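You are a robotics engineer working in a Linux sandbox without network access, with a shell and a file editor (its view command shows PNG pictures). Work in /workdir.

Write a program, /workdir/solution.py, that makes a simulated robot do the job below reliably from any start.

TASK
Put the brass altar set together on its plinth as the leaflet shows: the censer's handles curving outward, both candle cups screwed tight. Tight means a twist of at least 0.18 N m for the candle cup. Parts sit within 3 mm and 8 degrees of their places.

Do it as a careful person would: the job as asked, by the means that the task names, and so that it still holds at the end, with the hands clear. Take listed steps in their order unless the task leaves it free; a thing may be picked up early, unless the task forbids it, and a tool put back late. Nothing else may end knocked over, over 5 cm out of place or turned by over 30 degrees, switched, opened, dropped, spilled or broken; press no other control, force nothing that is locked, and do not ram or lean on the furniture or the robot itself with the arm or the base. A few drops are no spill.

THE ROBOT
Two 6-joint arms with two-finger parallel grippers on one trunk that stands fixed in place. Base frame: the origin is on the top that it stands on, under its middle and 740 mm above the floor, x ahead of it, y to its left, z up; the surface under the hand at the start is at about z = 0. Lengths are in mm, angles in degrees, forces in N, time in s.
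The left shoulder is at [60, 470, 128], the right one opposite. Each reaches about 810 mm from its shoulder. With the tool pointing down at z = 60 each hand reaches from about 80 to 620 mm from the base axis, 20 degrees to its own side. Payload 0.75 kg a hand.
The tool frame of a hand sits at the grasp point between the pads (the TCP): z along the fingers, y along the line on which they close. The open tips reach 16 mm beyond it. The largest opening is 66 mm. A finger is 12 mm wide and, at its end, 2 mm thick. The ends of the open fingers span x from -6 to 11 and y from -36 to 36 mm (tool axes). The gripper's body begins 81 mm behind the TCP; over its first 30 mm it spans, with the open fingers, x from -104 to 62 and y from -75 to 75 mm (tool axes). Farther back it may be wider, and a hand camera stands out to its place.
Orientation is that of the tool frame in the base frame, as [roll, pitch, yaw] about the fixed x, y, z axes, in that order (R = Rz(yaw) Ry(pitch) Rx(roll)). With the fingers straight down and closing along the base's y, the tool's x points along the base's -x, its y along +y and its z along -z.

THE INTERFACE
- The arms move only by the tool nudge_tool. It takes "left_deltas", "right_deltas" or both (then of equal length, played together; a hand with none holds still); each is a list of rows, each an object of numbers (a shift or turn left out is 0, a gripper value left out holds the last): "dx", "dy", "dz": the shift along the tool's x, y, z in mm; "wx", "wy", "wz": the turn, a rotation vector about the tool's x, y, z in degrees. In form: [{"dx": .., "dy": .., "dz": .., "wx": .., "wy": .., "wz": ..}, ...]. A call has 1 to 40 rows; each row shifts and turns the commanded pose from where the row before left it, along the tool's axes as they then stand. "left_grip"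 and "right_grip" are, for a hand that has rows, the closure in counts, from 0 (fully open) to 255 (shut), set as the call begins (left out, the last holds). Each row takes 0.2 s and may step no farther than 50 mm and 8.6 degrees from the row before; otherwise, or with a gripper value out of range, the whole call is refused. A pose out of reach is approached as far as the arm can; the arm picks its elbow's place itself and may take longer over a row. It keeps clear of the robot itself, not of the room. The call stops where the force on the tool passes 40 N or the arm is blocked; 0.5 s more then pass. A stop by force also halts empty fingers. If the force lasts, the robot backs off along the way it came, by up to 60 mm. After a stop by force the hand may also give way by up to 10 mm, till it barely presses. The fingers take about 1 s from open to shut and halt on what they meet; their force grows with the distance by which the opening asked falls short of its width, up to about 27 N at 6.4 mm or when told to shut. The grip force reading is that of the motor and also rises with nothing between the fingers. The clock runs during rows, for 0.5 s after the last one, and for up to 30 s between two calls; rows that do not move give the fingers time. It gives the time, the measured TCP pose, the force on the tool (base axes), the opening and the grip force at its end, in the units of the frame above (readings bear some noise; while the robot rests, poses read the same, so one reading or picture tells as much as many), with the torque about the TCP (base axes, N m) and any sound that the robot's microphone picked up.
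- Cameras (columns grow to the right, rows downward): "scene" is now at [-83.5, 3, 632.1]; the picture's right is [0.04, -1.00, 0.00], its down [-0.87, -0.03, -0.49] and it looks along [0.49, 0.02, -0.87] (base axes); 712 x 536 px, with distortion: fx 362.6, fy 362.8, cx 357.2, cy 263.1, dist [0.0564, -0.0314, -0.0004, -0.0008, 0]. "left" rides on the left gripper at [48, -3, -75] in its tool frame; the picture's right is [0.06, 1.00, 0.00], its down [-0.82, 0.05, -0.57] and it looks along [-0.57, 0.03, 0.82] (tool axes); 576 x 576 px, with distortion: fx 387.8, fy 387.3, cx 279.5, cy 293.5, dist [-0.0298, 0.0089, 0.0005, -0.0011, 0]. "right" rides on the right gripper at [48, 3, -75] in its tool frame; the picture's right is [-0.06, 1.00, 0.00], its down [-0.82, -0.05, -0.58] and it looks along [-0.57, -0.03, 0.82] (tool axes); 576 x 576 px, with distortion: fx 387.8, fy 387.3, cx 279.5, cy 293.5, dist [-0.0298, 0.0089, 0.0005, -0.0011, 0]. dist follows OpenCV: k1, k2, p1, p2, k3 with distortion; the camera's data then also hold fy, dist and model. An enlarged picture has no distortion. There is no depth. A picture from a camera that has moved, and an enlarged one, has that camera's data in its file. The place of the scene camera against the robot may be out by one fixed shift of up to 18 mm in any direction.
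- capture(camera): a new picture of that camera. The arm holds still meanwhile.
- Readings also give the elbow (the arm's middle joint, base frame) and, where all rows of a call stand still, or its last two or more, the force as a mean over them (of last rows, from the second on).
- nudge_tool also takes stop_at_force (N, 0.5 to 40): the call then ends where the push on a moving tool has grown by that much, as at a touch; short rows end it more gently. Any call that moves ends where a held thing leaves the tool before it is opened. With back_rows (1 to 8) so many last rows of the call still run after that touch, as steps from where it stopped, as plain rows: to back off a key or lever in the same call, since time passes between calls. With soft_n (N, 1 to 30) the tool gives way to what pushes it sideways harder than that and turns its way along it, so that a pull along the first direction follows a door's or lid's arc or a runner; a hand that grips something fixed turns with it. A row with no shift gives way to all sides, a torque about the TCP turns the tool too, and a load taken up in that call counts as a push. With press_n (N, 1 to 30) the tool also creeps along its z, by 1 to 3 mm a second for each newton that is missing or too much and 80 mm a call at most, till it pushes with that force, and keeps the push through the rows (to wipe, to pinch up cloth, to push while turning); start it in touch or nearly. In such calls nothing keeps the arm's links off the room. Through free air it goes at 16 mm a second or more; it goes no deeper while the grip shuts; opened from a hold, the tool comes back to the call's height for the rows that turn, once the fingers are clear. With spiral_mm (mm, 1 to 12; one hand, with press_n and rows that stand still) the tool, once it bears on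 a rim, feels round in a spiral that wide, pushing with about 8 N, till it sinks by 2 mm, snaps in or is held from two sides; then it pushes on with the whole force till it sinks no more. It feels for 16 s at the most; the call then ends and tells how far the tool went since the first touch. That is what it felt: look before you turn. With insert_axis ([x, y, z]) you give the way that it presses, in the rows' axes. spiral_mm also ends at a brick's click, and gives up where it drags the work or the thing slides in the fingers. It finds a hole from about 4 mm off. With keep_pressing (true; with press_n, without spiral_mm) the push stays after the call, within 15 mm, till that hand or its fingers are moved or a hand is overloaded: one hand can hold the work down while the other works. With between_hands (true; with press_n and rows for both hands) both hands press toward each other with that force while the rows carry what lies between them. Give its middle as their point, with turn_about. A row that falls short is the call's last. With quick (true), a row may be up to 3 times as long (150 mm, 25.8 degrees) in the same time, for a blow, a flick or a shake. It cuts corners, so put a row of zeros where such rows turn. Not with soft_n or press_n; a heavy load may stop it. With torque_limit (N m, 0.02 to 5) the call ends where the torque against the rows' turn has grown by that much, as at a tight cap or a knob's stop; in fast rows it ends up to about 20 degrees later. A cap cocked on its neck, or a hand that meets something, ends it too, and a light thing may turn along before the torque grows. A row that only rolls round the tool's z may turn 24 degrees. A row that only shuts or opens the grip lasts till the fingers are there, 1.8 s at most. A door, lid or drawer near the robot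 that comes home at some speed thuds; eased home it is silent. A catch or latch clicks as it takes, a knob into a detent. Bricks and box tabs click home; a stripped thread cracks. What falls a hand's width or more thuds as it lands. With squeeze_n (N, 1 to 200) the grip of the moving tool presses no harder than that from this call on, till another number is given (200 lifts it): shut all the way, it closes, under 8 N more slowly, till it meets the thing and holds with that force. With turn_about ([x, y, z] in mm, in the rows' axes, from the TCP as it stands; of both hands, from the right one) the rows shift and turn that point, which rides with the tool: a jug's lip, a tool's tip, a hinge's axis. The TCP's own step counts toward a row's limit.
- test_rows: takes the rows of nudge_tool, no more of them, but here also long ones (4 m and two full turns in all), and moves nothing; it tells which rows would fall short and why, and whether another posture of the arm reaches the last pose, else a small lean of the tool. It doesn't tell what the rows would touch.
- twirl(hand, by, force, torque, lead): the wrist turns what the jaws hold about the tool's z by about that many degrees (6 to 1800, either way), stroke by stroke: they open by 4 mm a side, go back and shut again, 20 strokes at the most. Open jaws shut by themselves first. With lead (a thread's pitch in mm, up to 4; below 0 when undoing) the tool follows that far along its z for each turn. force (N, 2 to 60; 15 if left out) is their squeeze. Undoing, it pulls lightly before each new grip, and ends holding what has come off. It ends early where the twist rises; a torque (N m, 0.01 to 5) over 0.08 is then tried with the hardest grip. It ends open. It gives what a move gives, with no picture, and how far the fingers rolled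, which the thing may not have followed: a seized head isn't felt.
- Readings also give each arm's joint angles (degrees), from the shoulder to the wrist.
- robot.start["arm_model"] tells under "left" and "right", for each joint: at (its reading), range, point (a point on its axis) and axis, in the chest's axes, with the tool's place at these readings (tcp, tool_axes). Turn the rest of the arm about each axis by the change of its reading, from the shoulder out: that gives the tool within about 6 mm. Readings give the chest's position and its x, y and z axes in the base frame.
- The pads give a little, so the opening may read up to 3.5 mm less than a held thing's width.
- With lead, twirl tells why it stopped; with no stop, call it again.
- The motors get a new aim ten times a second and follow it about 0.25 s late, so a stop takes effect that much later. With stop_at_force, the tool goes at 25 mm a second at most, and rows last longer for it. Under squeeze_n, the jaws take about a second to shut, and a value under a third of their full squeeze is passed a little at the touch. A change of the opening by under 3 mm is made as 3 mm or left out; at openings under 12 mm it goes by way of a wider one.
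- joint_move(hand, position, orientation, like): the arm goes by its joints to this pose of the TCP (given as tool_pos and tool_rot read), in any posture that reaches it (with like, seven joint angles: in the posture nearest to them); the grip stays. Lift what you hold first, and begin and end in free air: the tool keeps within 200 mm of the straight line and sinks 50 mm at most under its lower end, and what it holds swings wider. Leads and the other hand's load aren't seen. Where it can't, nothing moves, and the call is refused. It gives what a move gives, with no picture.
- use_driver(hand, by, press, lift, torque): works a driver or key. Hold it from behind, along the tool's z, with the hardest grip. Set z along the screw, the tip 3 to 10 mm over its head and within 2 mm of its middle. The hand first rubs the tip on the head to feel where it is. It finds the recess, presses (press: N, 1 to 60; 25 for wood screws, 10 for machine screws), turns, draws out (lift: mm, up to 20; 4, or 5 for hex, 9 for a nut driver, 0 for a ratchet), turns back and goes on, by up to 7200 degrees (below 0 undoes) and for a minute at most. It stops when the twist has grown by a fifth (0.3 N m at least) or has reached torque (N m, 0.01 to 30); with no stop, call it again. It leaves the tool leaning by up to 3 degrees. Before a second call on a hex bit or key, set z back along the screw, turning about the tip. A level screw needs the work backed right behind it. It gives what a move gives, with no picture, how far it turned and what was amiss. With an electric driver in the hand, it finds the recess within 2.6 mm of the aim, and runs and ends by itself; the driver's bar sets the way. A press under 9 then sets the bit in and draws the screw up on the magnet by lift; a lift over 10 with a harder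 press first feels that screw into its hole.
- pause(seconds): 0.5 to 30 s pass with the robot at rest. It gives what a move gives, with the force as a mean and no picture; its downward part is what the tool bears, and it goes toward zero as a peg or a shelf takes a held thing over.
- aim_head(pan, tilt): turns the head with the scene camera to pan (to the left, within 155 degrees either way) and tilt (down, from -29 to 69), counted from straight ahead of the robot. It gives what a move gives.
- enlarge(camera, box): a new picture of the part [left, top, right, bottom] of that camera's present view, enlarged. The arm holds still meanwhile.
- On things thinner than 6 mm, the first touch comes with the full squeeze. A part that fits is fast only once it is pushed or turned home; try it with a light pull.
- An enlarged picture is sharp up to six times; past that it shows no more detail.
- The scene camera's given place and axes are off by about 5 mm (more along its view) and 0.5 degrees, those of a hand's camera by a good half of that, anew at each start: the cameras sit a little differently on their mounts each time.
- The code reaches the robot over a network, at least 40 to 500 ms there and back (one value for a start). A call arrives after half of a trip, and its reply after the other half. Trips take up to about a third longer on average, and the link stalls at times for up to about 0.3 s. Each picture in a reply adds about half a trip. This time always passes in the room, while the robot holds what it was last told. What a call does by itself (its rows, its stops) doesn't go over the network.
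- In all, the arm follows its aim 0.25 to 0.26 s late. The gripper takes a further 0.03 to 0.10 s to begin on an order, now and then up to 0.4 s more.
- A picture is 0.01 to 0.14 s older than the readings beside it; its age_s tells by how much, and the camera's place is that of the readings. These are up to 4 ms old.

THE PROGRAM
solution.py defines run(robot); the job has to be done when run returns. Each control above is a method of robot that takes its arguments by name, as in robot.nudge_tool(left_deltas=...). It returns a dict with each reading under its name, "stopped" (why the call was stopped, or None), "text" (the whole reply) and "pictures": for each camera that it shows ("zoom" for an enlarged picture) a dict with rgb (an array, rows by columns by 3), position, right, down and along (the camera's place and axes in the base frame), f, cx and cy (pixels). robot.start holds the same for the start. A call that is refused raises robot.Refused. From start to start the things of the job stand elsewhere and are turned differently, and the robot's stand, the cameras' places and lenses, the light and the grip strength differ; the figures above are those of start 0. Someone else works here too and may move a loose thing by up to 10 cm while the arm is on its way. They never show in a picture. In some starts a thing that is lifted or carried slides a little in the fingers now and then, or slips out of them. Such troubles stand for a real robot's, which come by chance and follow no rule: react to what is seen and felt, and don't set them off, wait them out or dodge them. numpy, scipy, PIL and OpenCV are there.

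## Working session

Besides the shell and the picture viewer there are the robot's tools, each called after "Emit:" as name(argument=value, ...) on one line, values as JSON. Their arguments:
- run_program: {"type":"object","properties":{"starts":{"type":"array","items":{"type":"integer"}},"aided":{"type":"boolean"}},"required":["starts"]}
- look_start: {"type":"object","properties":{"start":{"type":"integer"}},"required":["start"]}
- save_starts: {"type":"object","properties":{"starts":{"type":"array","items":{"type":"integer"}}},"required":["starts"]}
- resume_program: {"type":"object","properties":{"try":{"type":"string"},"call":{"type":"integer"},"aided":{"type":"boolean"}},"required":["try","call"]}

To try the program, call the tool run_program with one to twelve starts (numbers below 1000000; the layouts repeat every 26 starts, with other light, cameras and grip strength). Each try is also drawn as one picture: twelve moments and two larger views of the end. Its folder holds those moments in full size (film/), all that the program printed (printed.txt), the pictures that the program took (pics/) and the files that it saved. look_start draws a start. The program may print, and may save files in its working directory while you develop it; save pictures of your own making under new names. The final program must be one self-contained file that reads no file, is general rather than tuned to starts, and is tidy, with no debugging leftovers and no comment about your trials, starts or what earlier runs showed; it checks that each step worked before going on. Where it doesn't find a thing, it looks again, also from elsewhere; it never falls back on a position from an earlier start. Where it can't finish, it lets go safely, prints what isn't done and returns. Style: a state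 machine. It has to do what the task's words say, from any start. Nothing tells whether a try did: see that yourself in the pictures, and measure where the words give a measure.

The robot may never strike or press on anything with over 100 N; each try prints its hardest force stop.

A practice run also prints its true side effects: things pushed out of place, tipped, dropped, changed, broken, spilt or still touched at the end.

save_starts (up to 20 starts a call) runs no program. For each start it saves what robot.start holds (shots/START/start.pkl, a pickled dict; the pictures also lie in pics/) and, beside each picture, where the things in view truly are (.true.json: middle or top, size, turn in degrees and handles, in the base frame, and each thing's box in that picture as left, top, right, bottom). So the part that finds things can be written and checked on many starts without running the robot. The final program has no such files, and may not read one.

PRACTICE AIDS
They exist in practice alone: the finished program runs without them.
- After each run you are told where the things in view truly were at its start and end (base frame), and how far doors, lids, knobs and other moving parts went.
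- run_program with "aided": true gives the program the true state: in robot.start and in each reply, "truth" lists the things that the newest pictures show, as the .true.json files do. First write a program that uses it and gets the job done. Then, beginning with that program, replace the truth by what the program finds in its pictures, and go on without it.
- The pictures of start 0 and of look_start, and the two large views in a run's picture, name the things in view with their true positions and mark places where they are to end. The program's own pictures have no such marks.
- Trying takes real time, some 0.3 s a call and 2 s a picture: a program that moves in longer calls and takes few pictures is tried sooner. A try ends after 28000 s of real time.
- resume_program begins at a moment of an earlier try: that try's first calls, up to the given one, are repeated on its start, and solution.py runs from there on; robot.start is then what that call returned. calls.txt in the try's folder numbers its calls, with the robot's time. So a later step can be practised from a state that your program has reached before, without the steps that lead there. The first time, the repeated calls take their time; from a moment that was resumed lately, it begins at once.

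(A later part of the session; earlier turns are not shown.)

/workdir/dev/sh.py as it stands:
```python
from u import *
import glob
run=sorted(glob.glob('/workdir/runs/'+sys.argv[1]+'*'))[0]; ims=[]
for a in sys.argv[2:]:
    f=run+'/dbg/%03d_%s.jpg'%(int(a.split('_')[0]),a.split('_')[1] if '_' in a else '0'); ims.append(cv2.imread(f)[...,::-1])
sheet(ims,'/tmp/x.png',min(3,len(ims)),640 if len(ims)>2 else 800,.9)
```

```bash
cd /workdir; sed -n '13,400p' runs/014_start0/trace.txt | grep -v 'choose\|decide' | cut -c1-130
```

```text
[43 86s 65r] reach take:l0 seat:l1 second foot
   look 11 s1.8 foot:100 
[46 96s 70r] grasp 
   look 12 s0.6 foot:92 
[54 109s 79r] carry seat:l0 second foot
[55 118s 85r] align 
   look 13 s4.4 foot:90/95/87 plinth:100/100/80 
      offset [-1.6 -1.2 16.3 0.2 1.1 -0.2]
   look 14 s2.7 foot:92/90/85 plinth:100/100/77 
      offset [-0.7 0.2 9.8 0.2 0.4 -0.3]
[65 127s 97r] insert 
      push [0.2 -0.1 -5.0] miss [-0.3 0.2 0.2] F [1.6 -0.5 3.3]
      push [0.3 -0.2 -5.0] miss [0.6 0.2 0.8] F [1.2 1.2 6.0]
      push [-0.6 -0.2 -2.9] miss [0.6 0.1 2.8] F [0.8 0.9 13.5]
      push [-0.6 -0.1 -2.8] miss [0.6 0.1 2.8] F [0.8 0.7 12.7]
   look 15 s7.5 foot:72/85/72 plinth:100/93/61 
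      offset [1.1 -0.2 0.3 -0.0 0.4 -0.1]
[72 133s 106r] release 
      push [0.0 0.0 0.5] miss [-0.1 0.1 -0.4] F [-7.9 6.4 -1.5]
   look 16 s4.4 foot:86/90/88 plinth:100/92/57 
      offset [0.8 -0.2 0.0 -0.1 0.4 -0.1]
[78 142s 114r] reach take:r10 seat:r10 first foot
   look 17 s2.0 foot:96 
[82 159s 124r] grasp 
   look 18 s1.3 foot:94 
[87 169s 130r] carry seat:r11 first foot
[88 177s 135r] align 
   look 19 s3.7 foot:87/96/90 plinth:100/100/96 
      offset [-0.4 -1.0 13.5 -0.1 0.5 -0.4]
   look 20 s2.0 foot:89/94/88 plinth:100/100/98 
      offset [-0.6 -1.1 11.6 -0.3 0.2 -0.2]
[103 192s 152r] insert 
      push [-0.0 1.1 -5.0] miss [-0.8 -0.4 -0.6] F [-3.0 -3.9 -1.1]
      push [0.8 0.4 -5.0] miss [-0.3 -0.2 3.0] F [1.8 -0.2 4.0]
      push [0.3 0.2 -4.2] miss [-0.2 0.2 3.9] F [3.2 3.4 9.1]
      push [0.2 -0.2 -3.9] miss [0.1 0.3 3.9] F [-5.3 -5.3 2.7]
   look 21 s2.8 foot:84/98/84 plinth:100/98/74 
      offset [-0.0 -0.0 0.4 -0.1 0.4 0.4]
[110 199s 162r] release 
      push [0.0 0.0 0.5] miss [-0.3 -0.0 -0.3] F [11.8 12.3 -4.4]
   look 22 s1.6 foot:98/92/93 plinth:100/98/77 
      offset [-0.4 -0.4 0.3 -0.1 0.5 -0.1]
[116 207s 171r] reach take:l0 seat:l0 stand
   look 23 s2.3 stand:98 
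[121 226s 181r] grasp 
   look 24 s0.5 stand:93 
[127 235s 188r] carry seat:l2 stand
[128 244s 194r] align 
   look 25 s2.2 stand:96/87/71 plinth:84/91/68 
      offset [1.3 -0.8 16.0 -0.0 -1.3 0.3]
   look 26 s2.5 stand:96/86/75 plinth:88/91/69 
      offset [0.1 0.6 9.4 0.2 0.2 0.3]
[141 257s 208r] insert 
      push [1.2 -0.3 -5.0] miss [-0.4 0.6 -2.0] F [2.1 -2.6 1.4]
      push [0.5 -0.6 -4.7] miss [0.0 0.1 3.1] F [2.3 -2.8 11.6]
      push [-0.0 -0.1 -3.1] miss [0.0 0.1 3.1] F [3.2 -1.7 13.0]
      push [-0.0 -0.1 -3.1] miss [0.0 -0.0 3.1] F [5.9 -5.7 11.9]
   look 27 s3.7 stand:78/90/54 plinth:88/91/48 
      offset [-0.4 -0.3 -0.1 0.3 -0.1 -0.1]
[148 263s 218r] release 
      push [0.0 0.0 0.5] miss [-0.2 0.1 -0.1] F [-10.7 12.8 -2.3]
   look 28 s2.6 stand:96/94/57 plinth:78/91/49 
      offset [-0.4 -0.2 -0.1 0.2 -0.2 0.1]
[154 270s 224r] reach take:l10 seat:l10 bowl
   look 29 s1.5 bowl:97 
[157 281s 230r] grasp 
   look 30 s0.4 bowl:96 
[163 292s 237r] carry seat:l10 bowl
[165 304s 247r] align 
   look 31 s5.8 bowl:90/83/93 stand:-/90/54 plinth:-/90/53 
      offset [-1.7 1.0 18.1 -0.1 -0.1 -0.3]
[174 314s 258r] insert 
      push [1.2 1.1 -5.0] miss [-0.5 0.8 -1.2] F [1.7 -1.7 0.8]
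      push [0.5 -0.8 -5.0] miss [0.2 0.9 -0.4] F [0.4 -2.1 0.7]
      push [-0.2 -0.8 -5.0] miss [0.9 0.1 2.2] F [0.6 -1.8 1.4]
      push [-0.9 -0.1 -4.4] miss [0.9 0.3 2.7] F [14.2 -13.3 -0.6]
      push [-0.9 -0.3 -2.7] miss [0.8 -0.0 2.3] F [6.5 -4.4 11.1]
      push [-0.8 0.0 -2.3] miss [0.9 -0.0 2.4] F [-9.7 10.0 -3.4]
   look 32 s3.3 bowl:92/82/91 stand:-/82/55 plinth:-/91/53 
      offset [0.3 1.2 -0.3 0.4 -0.4 -0.3]
[183 324s 270r] release 
      push [0.0 0.0 0.5] miss [0.1 -0.1 -0.5] F [-10.9 12.3 -4.4]
   look 33 s3.1 bowl:98/83/89 stand:-/75/60 plinth:100/90/55 
      offset [0.3 1.1 -0.4 0.1 -0.9 -0.1]
[189 331s 278r] reach take:l10 seat:l10 lid
   look 34 s0.9 lid:92 
[192 343s 284r] grasp 
   look 35 s0.7 lid:85 
[199 354s 291r] carry seat:l10 lid
[200 363s 298r] align 
   look 36 s3.9 lid:84/93/81 bowl:25/78/82 stand:80/92/50 plinth:82/81/52 
      offset [-1.8 -1.5 19.9 -0.5 0.3 -0.4]
   look 37 s3.4 lid:88/90/79 bowl:26/77/87 stand:80/75/81 plinth:85/80/50 
      offset [-1.0 -0.3 14.3 -0.1 0.3 -0.1]
[211 374s 311r] insert 
      push [-0.0 -0.3 -5.0] miss [0.7 0.3 0.8] F [0.9 -1.5 3.4]
      push [-0.7 -0.3 -5.0] miss [0.6 0.6 0.4] F [2.8 -2.3 2.9]
      push [-0.7 -0.6 -5.0] miss [0.9 0.2 3.3] F [13.4 -13.1 3.4]
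      push [-0.9 -0.2 -5.0] miss [1.1 -0.3 4.6] F [2.6 -2.1 9.4]
      push [-1.1 0.3 -5.0] miss [1.1 -0.4 5.0] F [0.9 -1.5 9.5]
   look 38 s4.0 lid:86/94/93 bowl:31/77/83 stand:100/78/65 plinth:76/83/60 
      offset [-0.5 0.4 2.7 -0.2 0.4 -0.2]
      push [-0.3 -0.5 1.5] miss [0.8 -0.0 -0.5] F [14.4 -14.5 1.5]
[220 387s 326r] insert 
      push [-0.8 0.0 -5.0] miss [0.5 -0.0 4.3] F [13.8 -13.5 4.0]
      push [-0.5 0.0 -5.0] miss [0.5 -0.3 4.6] F [3.2 -1.6 9.4]
      push [-0.5 0.3 -5.0] miss [0.6 -0.3 5.0] F [-0.7 -0.1 8.3]
   look 39 s3.2 lid:85/92/93 bowl:31/77/79 stand:83/84/60 plinth:76/85/58 
      offset [-0.4 0.1 2.7 -0.1 0.2 -0.1]
      push [-0.7 -0.5 1.5] miss [-0.1 0.9 0.9] F [10.0 -11.5 -0.9]
[227 396s 338r] insert 
      push [0.1 -0.9 -5.0] miss [1.2 -0.8 2.7] F [7.0 -6.9 12.6]
      push [-1.2 0.8 -5.0] miss [1.2 -0.8 5.0] F [2.5 -3.2 9.5]
      push [-1.2 0.8 -5.0] miss [1.2 -1.0 5.0] F [5.7 -7.8 15.2]
   look 40 s4.2 lid:85/93/89 bowl:34/80/87 stand:100/72/61 plinth:76/85/62 
      offset [-0.3 -0.3 2.7 -0.2 0.2 -0.1]
[233 401s 350r] release 
      push [0.0 0.0 0.5] miss [0.2 -0.3 -0.4] F [-3.8 4.6 -0.5]
   look 41 s3.1 lid:95/93/94 bowl:28/84/85 stand:80/68/63 plinth:79/85/56 
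      offset [0.5 0.2 2.8 -0.3 -0.1 -0.2]
[239 408s 360r] reach take:r10 offe:r40 rece:l60 seat:l0 first handle
   look 42 s0.9 handle:86 
[243 424s 368r] grasp 
   look 43 s2.7 handle:87 
[249 434s 376r] hand_over offe:r40 rece:l60 seat:l0 first handle
   look 44 s0.4 handle:87 
   look 45 s3.1 handle:85 
   look 46 s2.7 handle:91 
[261 465s 405r] carry seat:l4 first handle
[263 476s 414r] align 
   look 47 s6.7 handle:46/88/87 bowl:92/80/85 stand:50/88/- plinth:92/85/54 
      offset [4.0 -0.0 31.3 -1.4 -3.6 0.3]
   look 48 s4.4 handle:50/89/98 bowl:89/79/85 stand:60/88/- plinth:93/86/55 
      offset [-0.5 -0.6 24.4 -0.0 0.4 1.0]
[273 487s 429r] insert 
      push [0.3 -0.3 -5.0] miss [-0.7 -0.5 2.6] F [10.6 -7.5 1.0]
      push [0.6 0.5 -5.0] miss [0.3 -0.2 1.2] F [13.8 -13.7 2.5]
      push [-0.3 0.2 -5.0] miss [0.3 -0.1 0.7] F [-1.9 0.0 2.9]
      push [-0.3 0.1 -5.0] miss [0.4 0.2 0.1] F [13.9 -11.9 2.4]
      push [-0.4 -0.2 -5.0] miss [0.3 0.0 1.9] F [1.6 -1.7 6.6]
      push [-0.3 -0.0 -3.5] miss [0.8 1.7 1.8] F [2.2 -0.9 7.7]
      push [-0.8 -1.7 -1.8] miss [0.9 2.0 1.3] F [5.6 -2.9 12.5]
      push [-0.9 -2.0 -1.3] miss [0.9 1.9 1.3] F [5.8 -1.9 11.9]
   look 49 s6.1 handle:59/82/72 bowl:92/38/86 plinth:92/89/53 NOT stand
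      offset [0.2 -0.1 -2.8 -0.2 -1.0 -0.4]
[284 499s 450r] release 
      push [0.0 0.0 0.5] miss [-0.2 -0.9 0.4] F [-9.5 10.3 -1.5]
   look 50 s6.7 handle:51/88/86 bowl:78/82/80 plinth:91/88/48 NOT stand
      offset [-0.0 -0.8 -0.4 -0.7 2.7 -0.2]
[290 507s 460r] reach take:r10 offe:r38 rece:l63 seat:l20 second handle
   look 51 s1.3 handle:76 
[294 522s 469r] grasp 
   look 52 s0.8 handle:81 
[300 532s 476r] hand_over offe:r38 rece:l63 seat:l20 second handle
   look 53 s0.4 handle:88 
   look 54 s2.4 handle:60 
   look 55 s3.0 handle:90 
[313 566s 508r] carry seat:l29 second handle
[315 583s 524r] align 
   look 56 s5.2 handle:62/75/89 bowl:14/83/81 stand:-/66/56 plinth:95/92/51 
      offset [7.1 -2.9 27.8 -1.2 -7.4 3.4]
   look 57 s2.8 handle:68/82/75 bowl:-/83/86 stand:-/100/56 plinth:84/93/43 
      offset [0.7 -0.4 22.2 -0.3 0.5 0.2]
[326 596s 540r] insert 
      push [-0.2 -0.1 -5.0] miss [-0.1 -0.2 -2.4] F [2.9 -0.5 4.4]
      push [0.1 0.2 -5.0] miss [-0.3 -0.0 0.0] F [14.4 -13.7 2.7]
      push [0.3 0.0 -5.0] miss [-0.3 0.2 0.5] F [14.0 -14.6 3.6]
      push [0.3 -0.2 -5.0] miss [-0.1 -0.2 3.3] F [13.0 -13.3 4.2]
      push [0.1 0.2 -4.8] miss [0.0 -0.4 4.8] F [12.8 -12.5 4.7]
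      push [-0.0 0.4 -4.8] miss [0.2 -1.3 4.0] F [-2.0 3.3 6.3]
      push [-0.2 1.3 -4.0] miss [0.0 -1.7 3.3] F [4.8 -4.5 10.4]
      push [-0.0 1.7 -3.3] miss [-0.4 -1.9 3.0] F [6.1 -6.4 10.0]
      push [0.4 1.9 -3.0] miss [-0.6 -2.0 2.8] F [5.7 -6.3 10.8]
   look 58 s6.5 handle:66/90/42 bowl:0/58/71 plinth:98/78/42 NOT stand
      offset [-0.4 -0.0 -1.4 0.0 -0.2 -0.0]
[338 610s 566r] release 
      push [0.0 0.0 0.5] miss [-0.1 0.4 -0.4] F [-12.4 11.4 -1.4]
   look 59 s6.4 handle:100/85/0 bowl:77/76/72 plinth:94/98/37 NOT stand
      offset [0.5 0.0 0.3 0.2 2.0 -0.3]
[344 618s 576r] reach take:l10 seat:l10 second stem
   look 60 s1.0 stem:92 
[348 634s 586r] grasp 
   look 61 s2.5 stem:69 
[354 644s 594r] carry seat:l11 second stem
[356 657s 606r] align 
   look 62 s6.8 stem:70/98/86 foot:47/91/- plinth:90/88/- 
      offset [-3.6 -0.7 84.3 1.2 0.8 0.0]
   look 63 s5.3 stem:69/100/89 foot:62/90/- plinth:90/82/- 
      offset [-1.2 -0.5 79.3 -0.0 -0.0 -0.0]
[365 665s 618r] insert 
      push [0.4 -0.0 -5.0] miss [0.3 0.5 -1.5] F [0.7 -1.0 3.4]
      push [-0.3 -0.5 -5.0] miss [0.2 0.5 -0.8] F [2.0 0.7 4.1]
      push [-0.2 -0.5 -10.0] miss [0.2 -0.1 -0.3] F [2.7 0.1 3.7]
      push [-0.2 0.1 -10.0] miss [-0.2 -0.2 -0.6] F [2.1 0.0 4.1]
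      push [0.2 0.2 -10.0] miss [-0.0 0.1 -1.7] F [0.6 0.2 4.3]
      push [0.1 -0.1 -10.0] miss [-0.3 0.3 -1.1] F [1.2 0.0 4.2]
      push [0.3 -0.3 -10.0] miss [-0.9 0.6 -1.7] F [2.4 0.1 4.3]
      push [0.9 -0.6 -5.0] miss [-0.2 0.6 -0.6] F [2.9 0.3 4.2]
      push [0.2 -0.6 -5.0] miss [-0.3 0.3 -1.2] F [1.0 0.3 3.4]
      push [0.3 -0.3 -2.4] miss [1.0 0.5 0.7] F [4.4 -0.7 7.3]
   look 64 s5.8 stem:48/100/66 foot:95/92/25 plinth:87/90/49 
      offset [-1.7 -0.6 -2.1 -0.3 0.7 0.0]
[378 683s 653r] release 
      push [0.0 0.0 0.5] miss [-0.4 0.1 -0.6] F [-1.3 4.3 2.1]
   look 65 s3.1 stem:100/90/100 foot:81/81/20 plinth:97/89/52 
      offset [-0.9 -0.4 -2.1 -0.4 0.6 -0.0]
[384 691s 662r] reach take:r20 seat:r20 first stem
   look 66 s0.9 stem:93 
[388 709s 673r] grasp 
   look 67 s0.8 stem:97 
[394 718s 680r] carry seat:r19 first stem
[395 725s 687r] align 
   look 68 s3.3 stem:90/92/98 foot:94/92/- plinth:59/100/- 
      offset [-0.2 -0.5 85.4 -0.0 0.6 -0.0]
   look 69 s4.2 stem:86/97/98 foot:90/94/- plinth:58/100/- 
      offset [-0.8 -0.0 79.5 -0.1 0.4 -0.0]
[403 732s 697r] insert 
      push [0.3 -0.1 -5.0] miss [-0.8 -0.5 0.6] F [15.3 18.4 3.7]
      push [0.8 0.4 -5.0] miss [-1.6 -0.3 -0.3] F [14.7 18.7 2.3]
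      push [1.6 0.3 -5.0] miss [-0.3 -0.7 -0.6] F [2.3 3.4 4.9]
      push [0.3 0.6 -10.0] miss [-0.9 -0.7 -1.5] F [2.6 3.4 4.9]
      push [0.9 0.7 -10.0] miss [-1.5 -0.7 -1.6] F [2.9 3.5 3.9]
      push [1.5 0.7 -10.0] miss [-1.4 -0.4 -2.5] F [1.9 2.0 4.3]
      push [1.4 0.3 -10.0] miss [-0.4 -0.8 -0.9] F [2.4 2.8 4.8]
      push [0.4 0.8 -10.0] miss [-0.8 -0.5 -1.7] F [3.0 3.1 5.6]
      push [0.8 0.5 -5.0] miss [-0.6 -0.2 -0.5] F [1.6 1.4 8.2]
      push [0.6 0.2 -3.2] miss [0.4 0.8 3.1] F [7.0 7.3 14.0]
      push [-0.4 -0.8 -3.1] miss [0.3 0.6 3.1] F [-3.2 -4.4 4.5]
   look 70 s5.9 stem:91/0/85 foot:57/94/71 plinth:55/99/84 
      offset [-0.1 0.2 -0.1 0.1 -0.1 0.0]
[417 751s 736r] release 
      push [0.0 0.0 0.5] miss [-0.8 0.0 -0.8] F [11.7 15.5 -2.0]
   look 71 s3.1 stem:81/93/97 foot:87/96/79 plinth:42/98/80 
      offset [-0.5 0.1 -0.3 0.0 -0.1 -0.0]
[423 759s 746r] reach take:l0 seat:l0 second dish
   look 72 s0.6 dish:78 
[427 776s 755r] grasp 
   look 73 s3.5 dish:64 
[432 784s 763r] carry seat:l13 second dish
[434 797s 775r] align 
   look 74 s4.4 dish:72/61/50 foot:93/92/- plinth:100/85/- 
      offset [-1.7 -0.6 30.1 -3.2 9.6 0.0]
   look 75 s10.6 dish:90/96/69 foot:79/95/- plinth:100/78/- 
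      offset [-0.8 -1.0 24.1 -3.6 0.6 0.0]
   look 76 s4.8 dish:91/87/68 foot:64/95/- plinth:92/80/- 
      offset [-0.1 -1.3 25.4 -0.8 0.1 0.0]
[454 820s 804r] insert 
      push [-0.7 -1.2 -5.0] miss [1.2 0.9 -0.9] F [2.1 0.7 2.5]
      push [-1.2 -0.9 -5.0] miss [0.1 0.1 0.6] F [2.3 0.1 3.7]
      push [-0.1 -0.1 -5.0] miss [0.1 0.1 -0.7] F [0.9 -1.4 3.6]
      push [-0.1 -0.1 -5.0] miss [0.2 0.1 -0.6] F [0.8 -0.7 3.6]
      push [-0.3 -0.1 -5.0] miss [0.6 0.0 2.0] F [4.4 -1.6 12.4]
      push [-0.6 -0.0 -2.1] miss [0.6 -0.0 2.1] F [2.1 0.3 8.6]
      push [-0.6 0.0 -2.1] miss [0.6 -0.1 2.1] F [1.3 -0.4 11.0]
   look 77 s3.9 dish:94/74/65 foot:87/91/42 plinth:87/81/69 
      offset [-0.8 -0.0 -0.8 -0.1 0.5 0.0]
[464 830s 828r] release 
      push [0.0 0.0 0.5] miss [-0.3 0.2 -0.3] F [-9.2 7.8 -1.6]
   look 78 s3.2 dish:93/80/52 foot:60/89/57 plinth:76/84/69 
      offset [-0.5 -0.2 -0.8 0.2 0.7 -0.0]
[470 838s 838r] reach take:r20 seat:r20 first dish
   look 79 s1.1 dish:100 
[474 853s 847r] grasp 
   look 80 s0.5 dish:96 
[482 866s 857r] carry seat:r20 first dish
[484 878s 871r] align 
   look 81 s2.3 dish:100/96/86 foot:-/100/- plinth:92/100/- 
      offset [-2.6 1.2 32.3 -0.9 -0.6 -0.0]
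   look 82 s2.5 dish:100/94/77 foot:-/100/- plinth:100/100/- 
      offset [-0.3 0.3 26.0 -0.0 0.2 0.0]
[497 891s 891r] insert 
      push [0.2 0.4 -5.0] miss [-0.3 -0.4 1.3] F [18.8 18.6 3.6]
      push [0.3 0.4 -5.0] miss [-0.6 0.0 2.7] F [15.8 15.3 3.1]
      push [0.6 -0.0 -5.0] miss [0.0 -0.2 1.8] F [2.8 3.7 5.3]
      push [0.0 0.2 -5.0] miss [0.4 -0.5 1.4] F [2.2 3.9 5.4]
      push [-0.4 0.5 -5.0] miss [-0.2 0.3 1.0] F [3.9 3.4 4.9]
      push [0.3 -0.3 -5.0] miss [0.3 -0.4 1.8] F [2.2 2.7 5.7]
      push [-0.3 0.4 -5.0] miss [0.7 0.5 2.6] F [8.5 7.4 11.2]
      push [-0.7 -0.5 -3.3] miss [0.7 0.5 3.2] F [2.4 0.2 8.6]
      push [-0.7 -0.5 -3.2] miss [0.7 0.4 3.1] F [1.1 0.4 8.8]
   look 83 s3.5 dish:100/89/82 foot:-/84/82 plinth:100/98/100 
      offset [-0.4 -0.7 0.1 -0.5 -0.2 -0.0]
[509 906s 925r] release 
      push [0.0 0.0 0.5] miss [-0.9 -1.1 -0.3] F [16.1 15.8 1.7]
   look 84 s2.5 dish:100/81/78 foot:-/93/76 plinth:100/98/100 
      offset [-0.1 0.4 0.1 -0.8 -0.7 -0.0]
[515 913s 938r] reach take:l36 seat:l40 second cup
   look 85 s0.6 cup:80 
[519 932s 950r] grasp 
   look 86 s0.6 cup:73 
[524 940s 956r] carry seat:l40 second cup
[526 954s 972r] align 
   look 87 s2.3 cup:71/-/72 foot:-/94/- plinth:-/87/- 
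      offset [-0.5 -0.9 22.7 0.6 -0.0 0.0]
   look 88 s0.5 foot:-/95/- plinth:-/80/- NOT cup
Traceback (most recent call last):
  File "/workdir/src/g_machine.py", line 33, in run
    state = state()
  File "/workdir/src/g_machine.py", line 208, in align
    after = self.look_at_seat(name, self.part, before[2])
  File "/workdir/dev/dbg.py", line 37, in seat_logged
    o=_seat(s,*a,**k); print('      offset',f1(o)); return o
  File "/workdir/src/g_machine.py", line 183, in look_at_seat
    raise Trouble(f"the {part.kind.name} is not where it should be")
d_arm.Trouble: the candle cup is not where it should be
```

View /workdir/runs/014_start0/film.png

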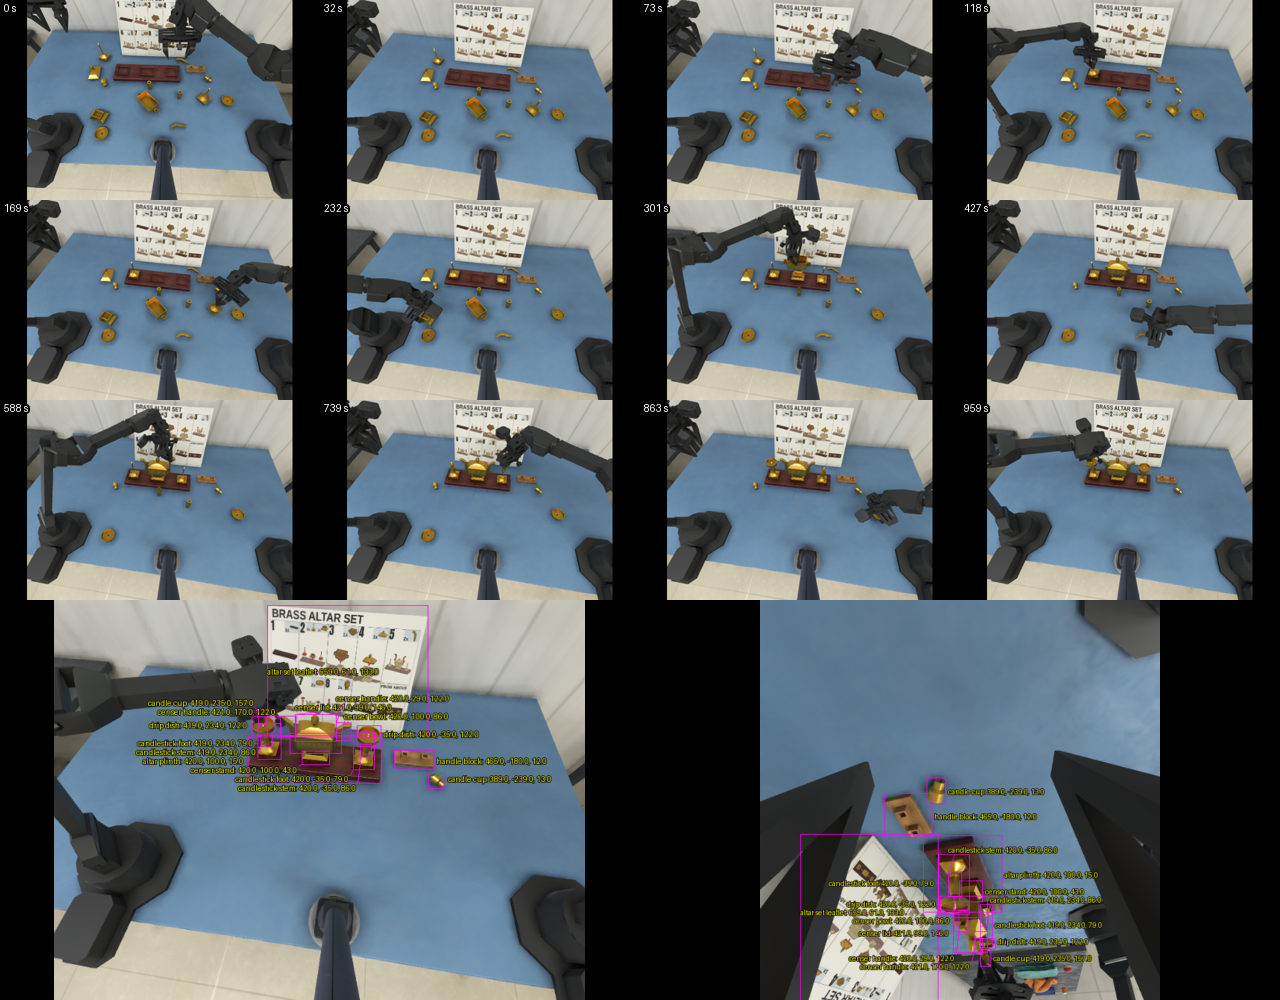

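```bash
cd /workdir/dev; python sh.py 014 88_0 88_1 88_2 64_0 64_1 64_2 74_0 74_1 74_2
```

```text
(no output)
```

View /tmp/x.png

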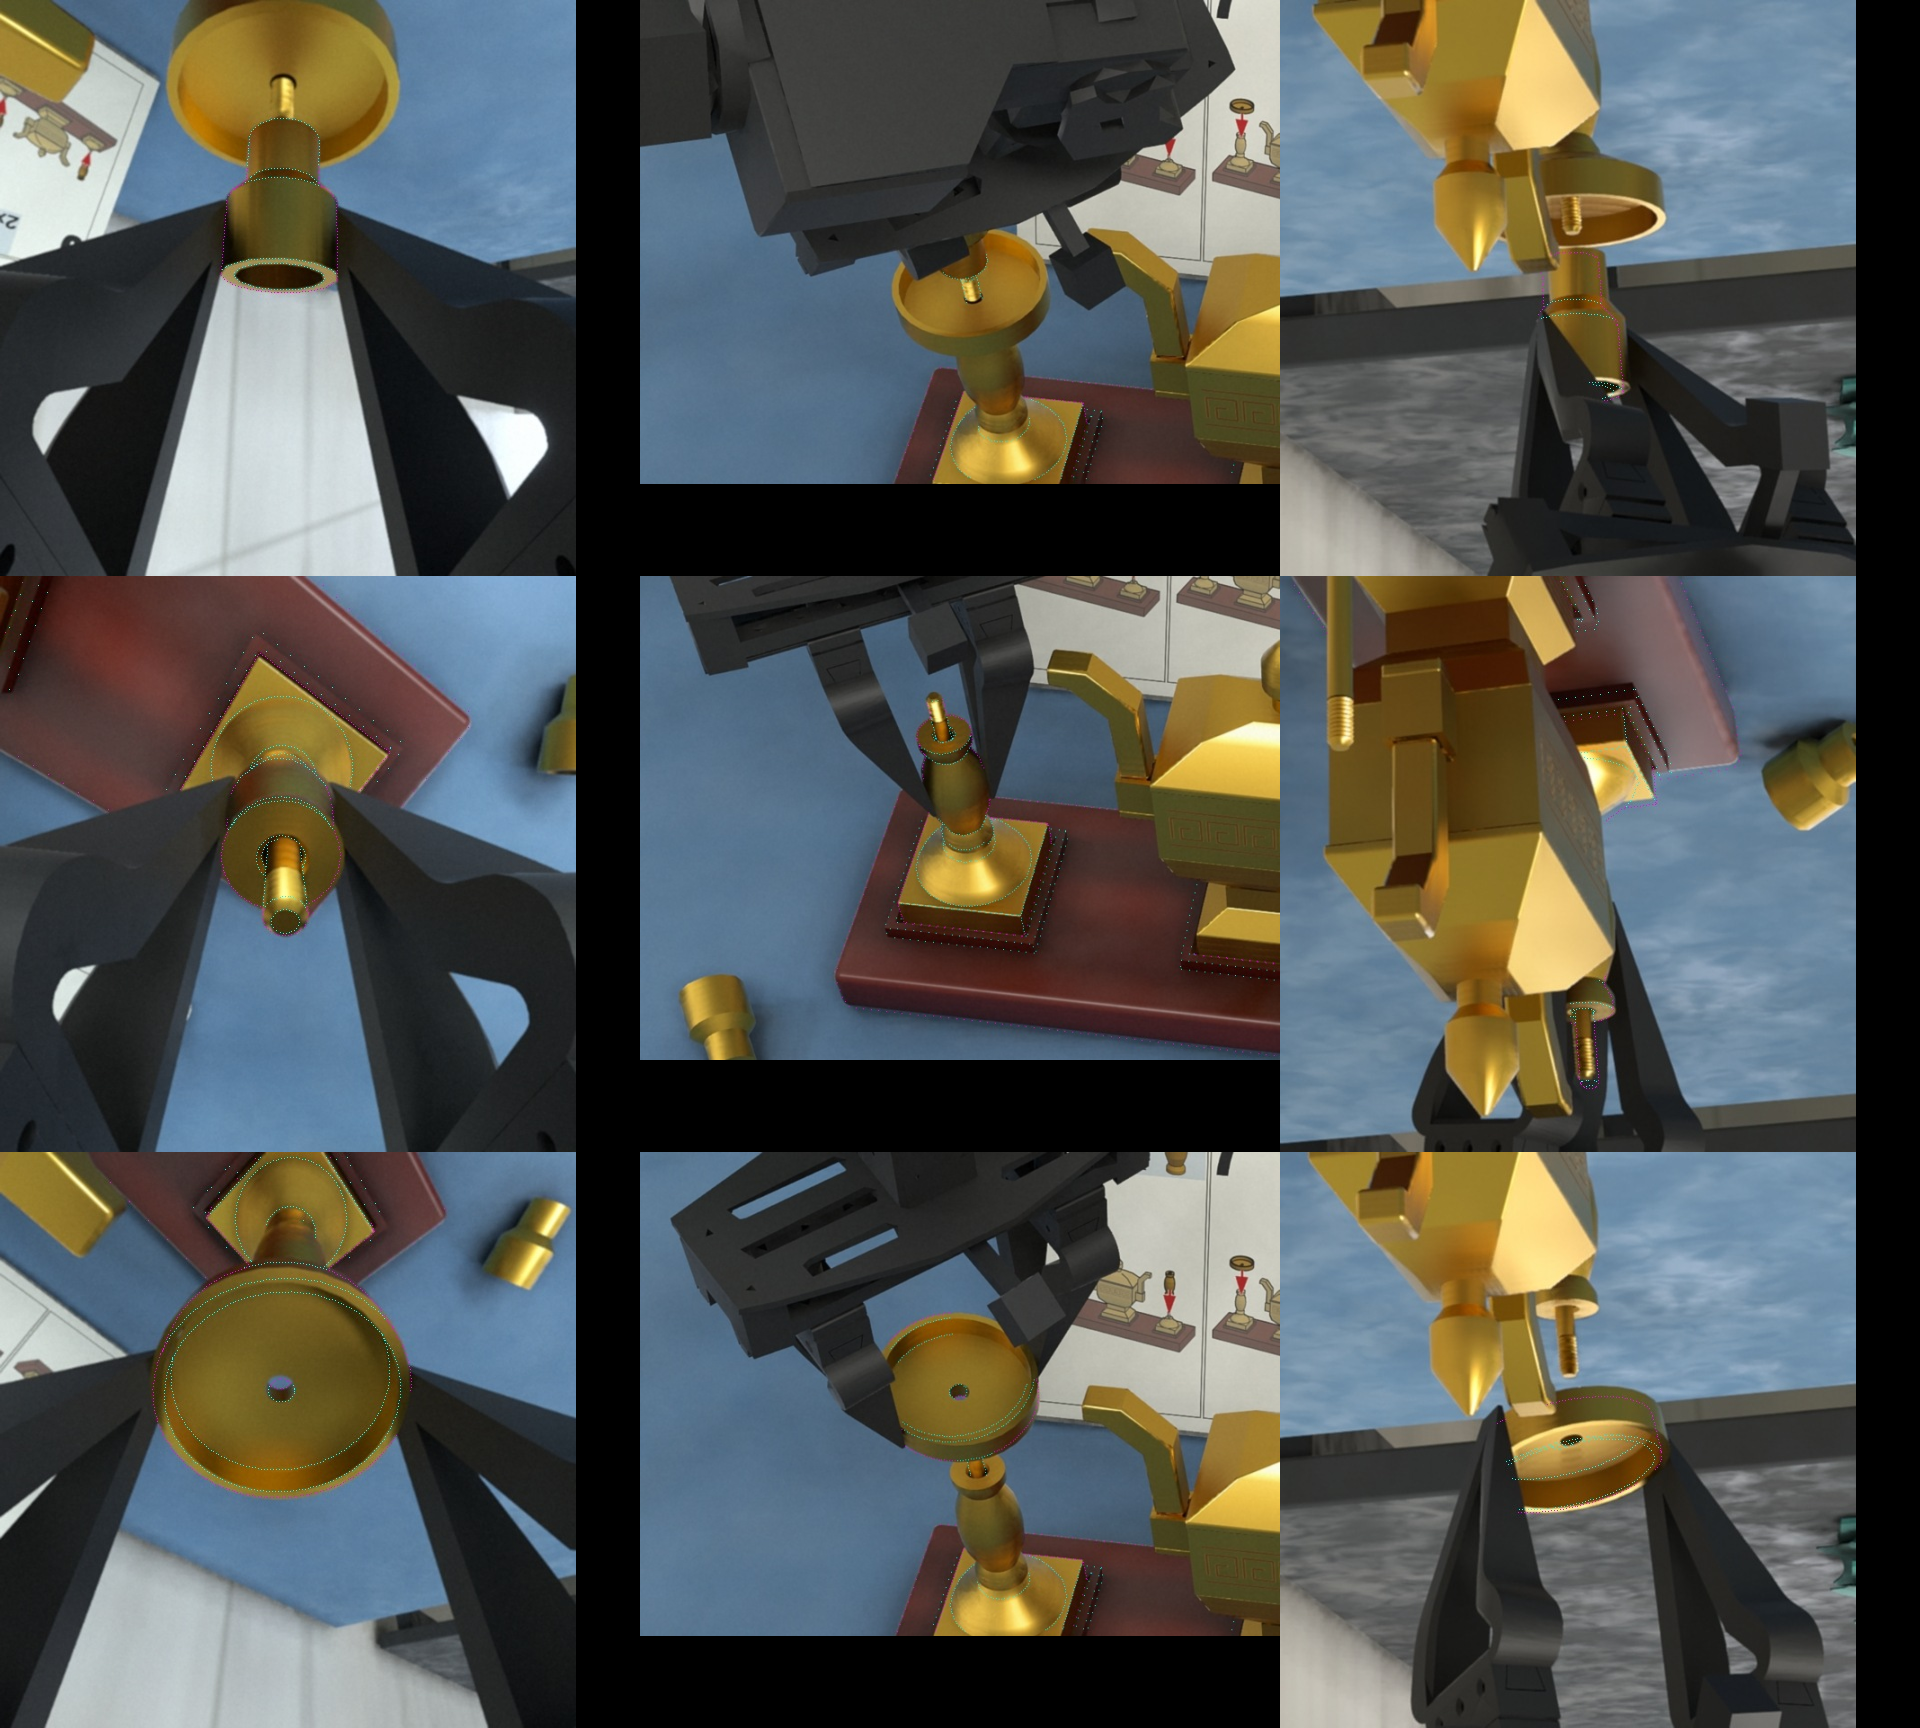

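```bash
cd /workdir/dev; python sh.py 014 31_2 37_0 37_1 37_2 48_0 48_1 48_2 57_0 59_1
```

```text
(no output)
```

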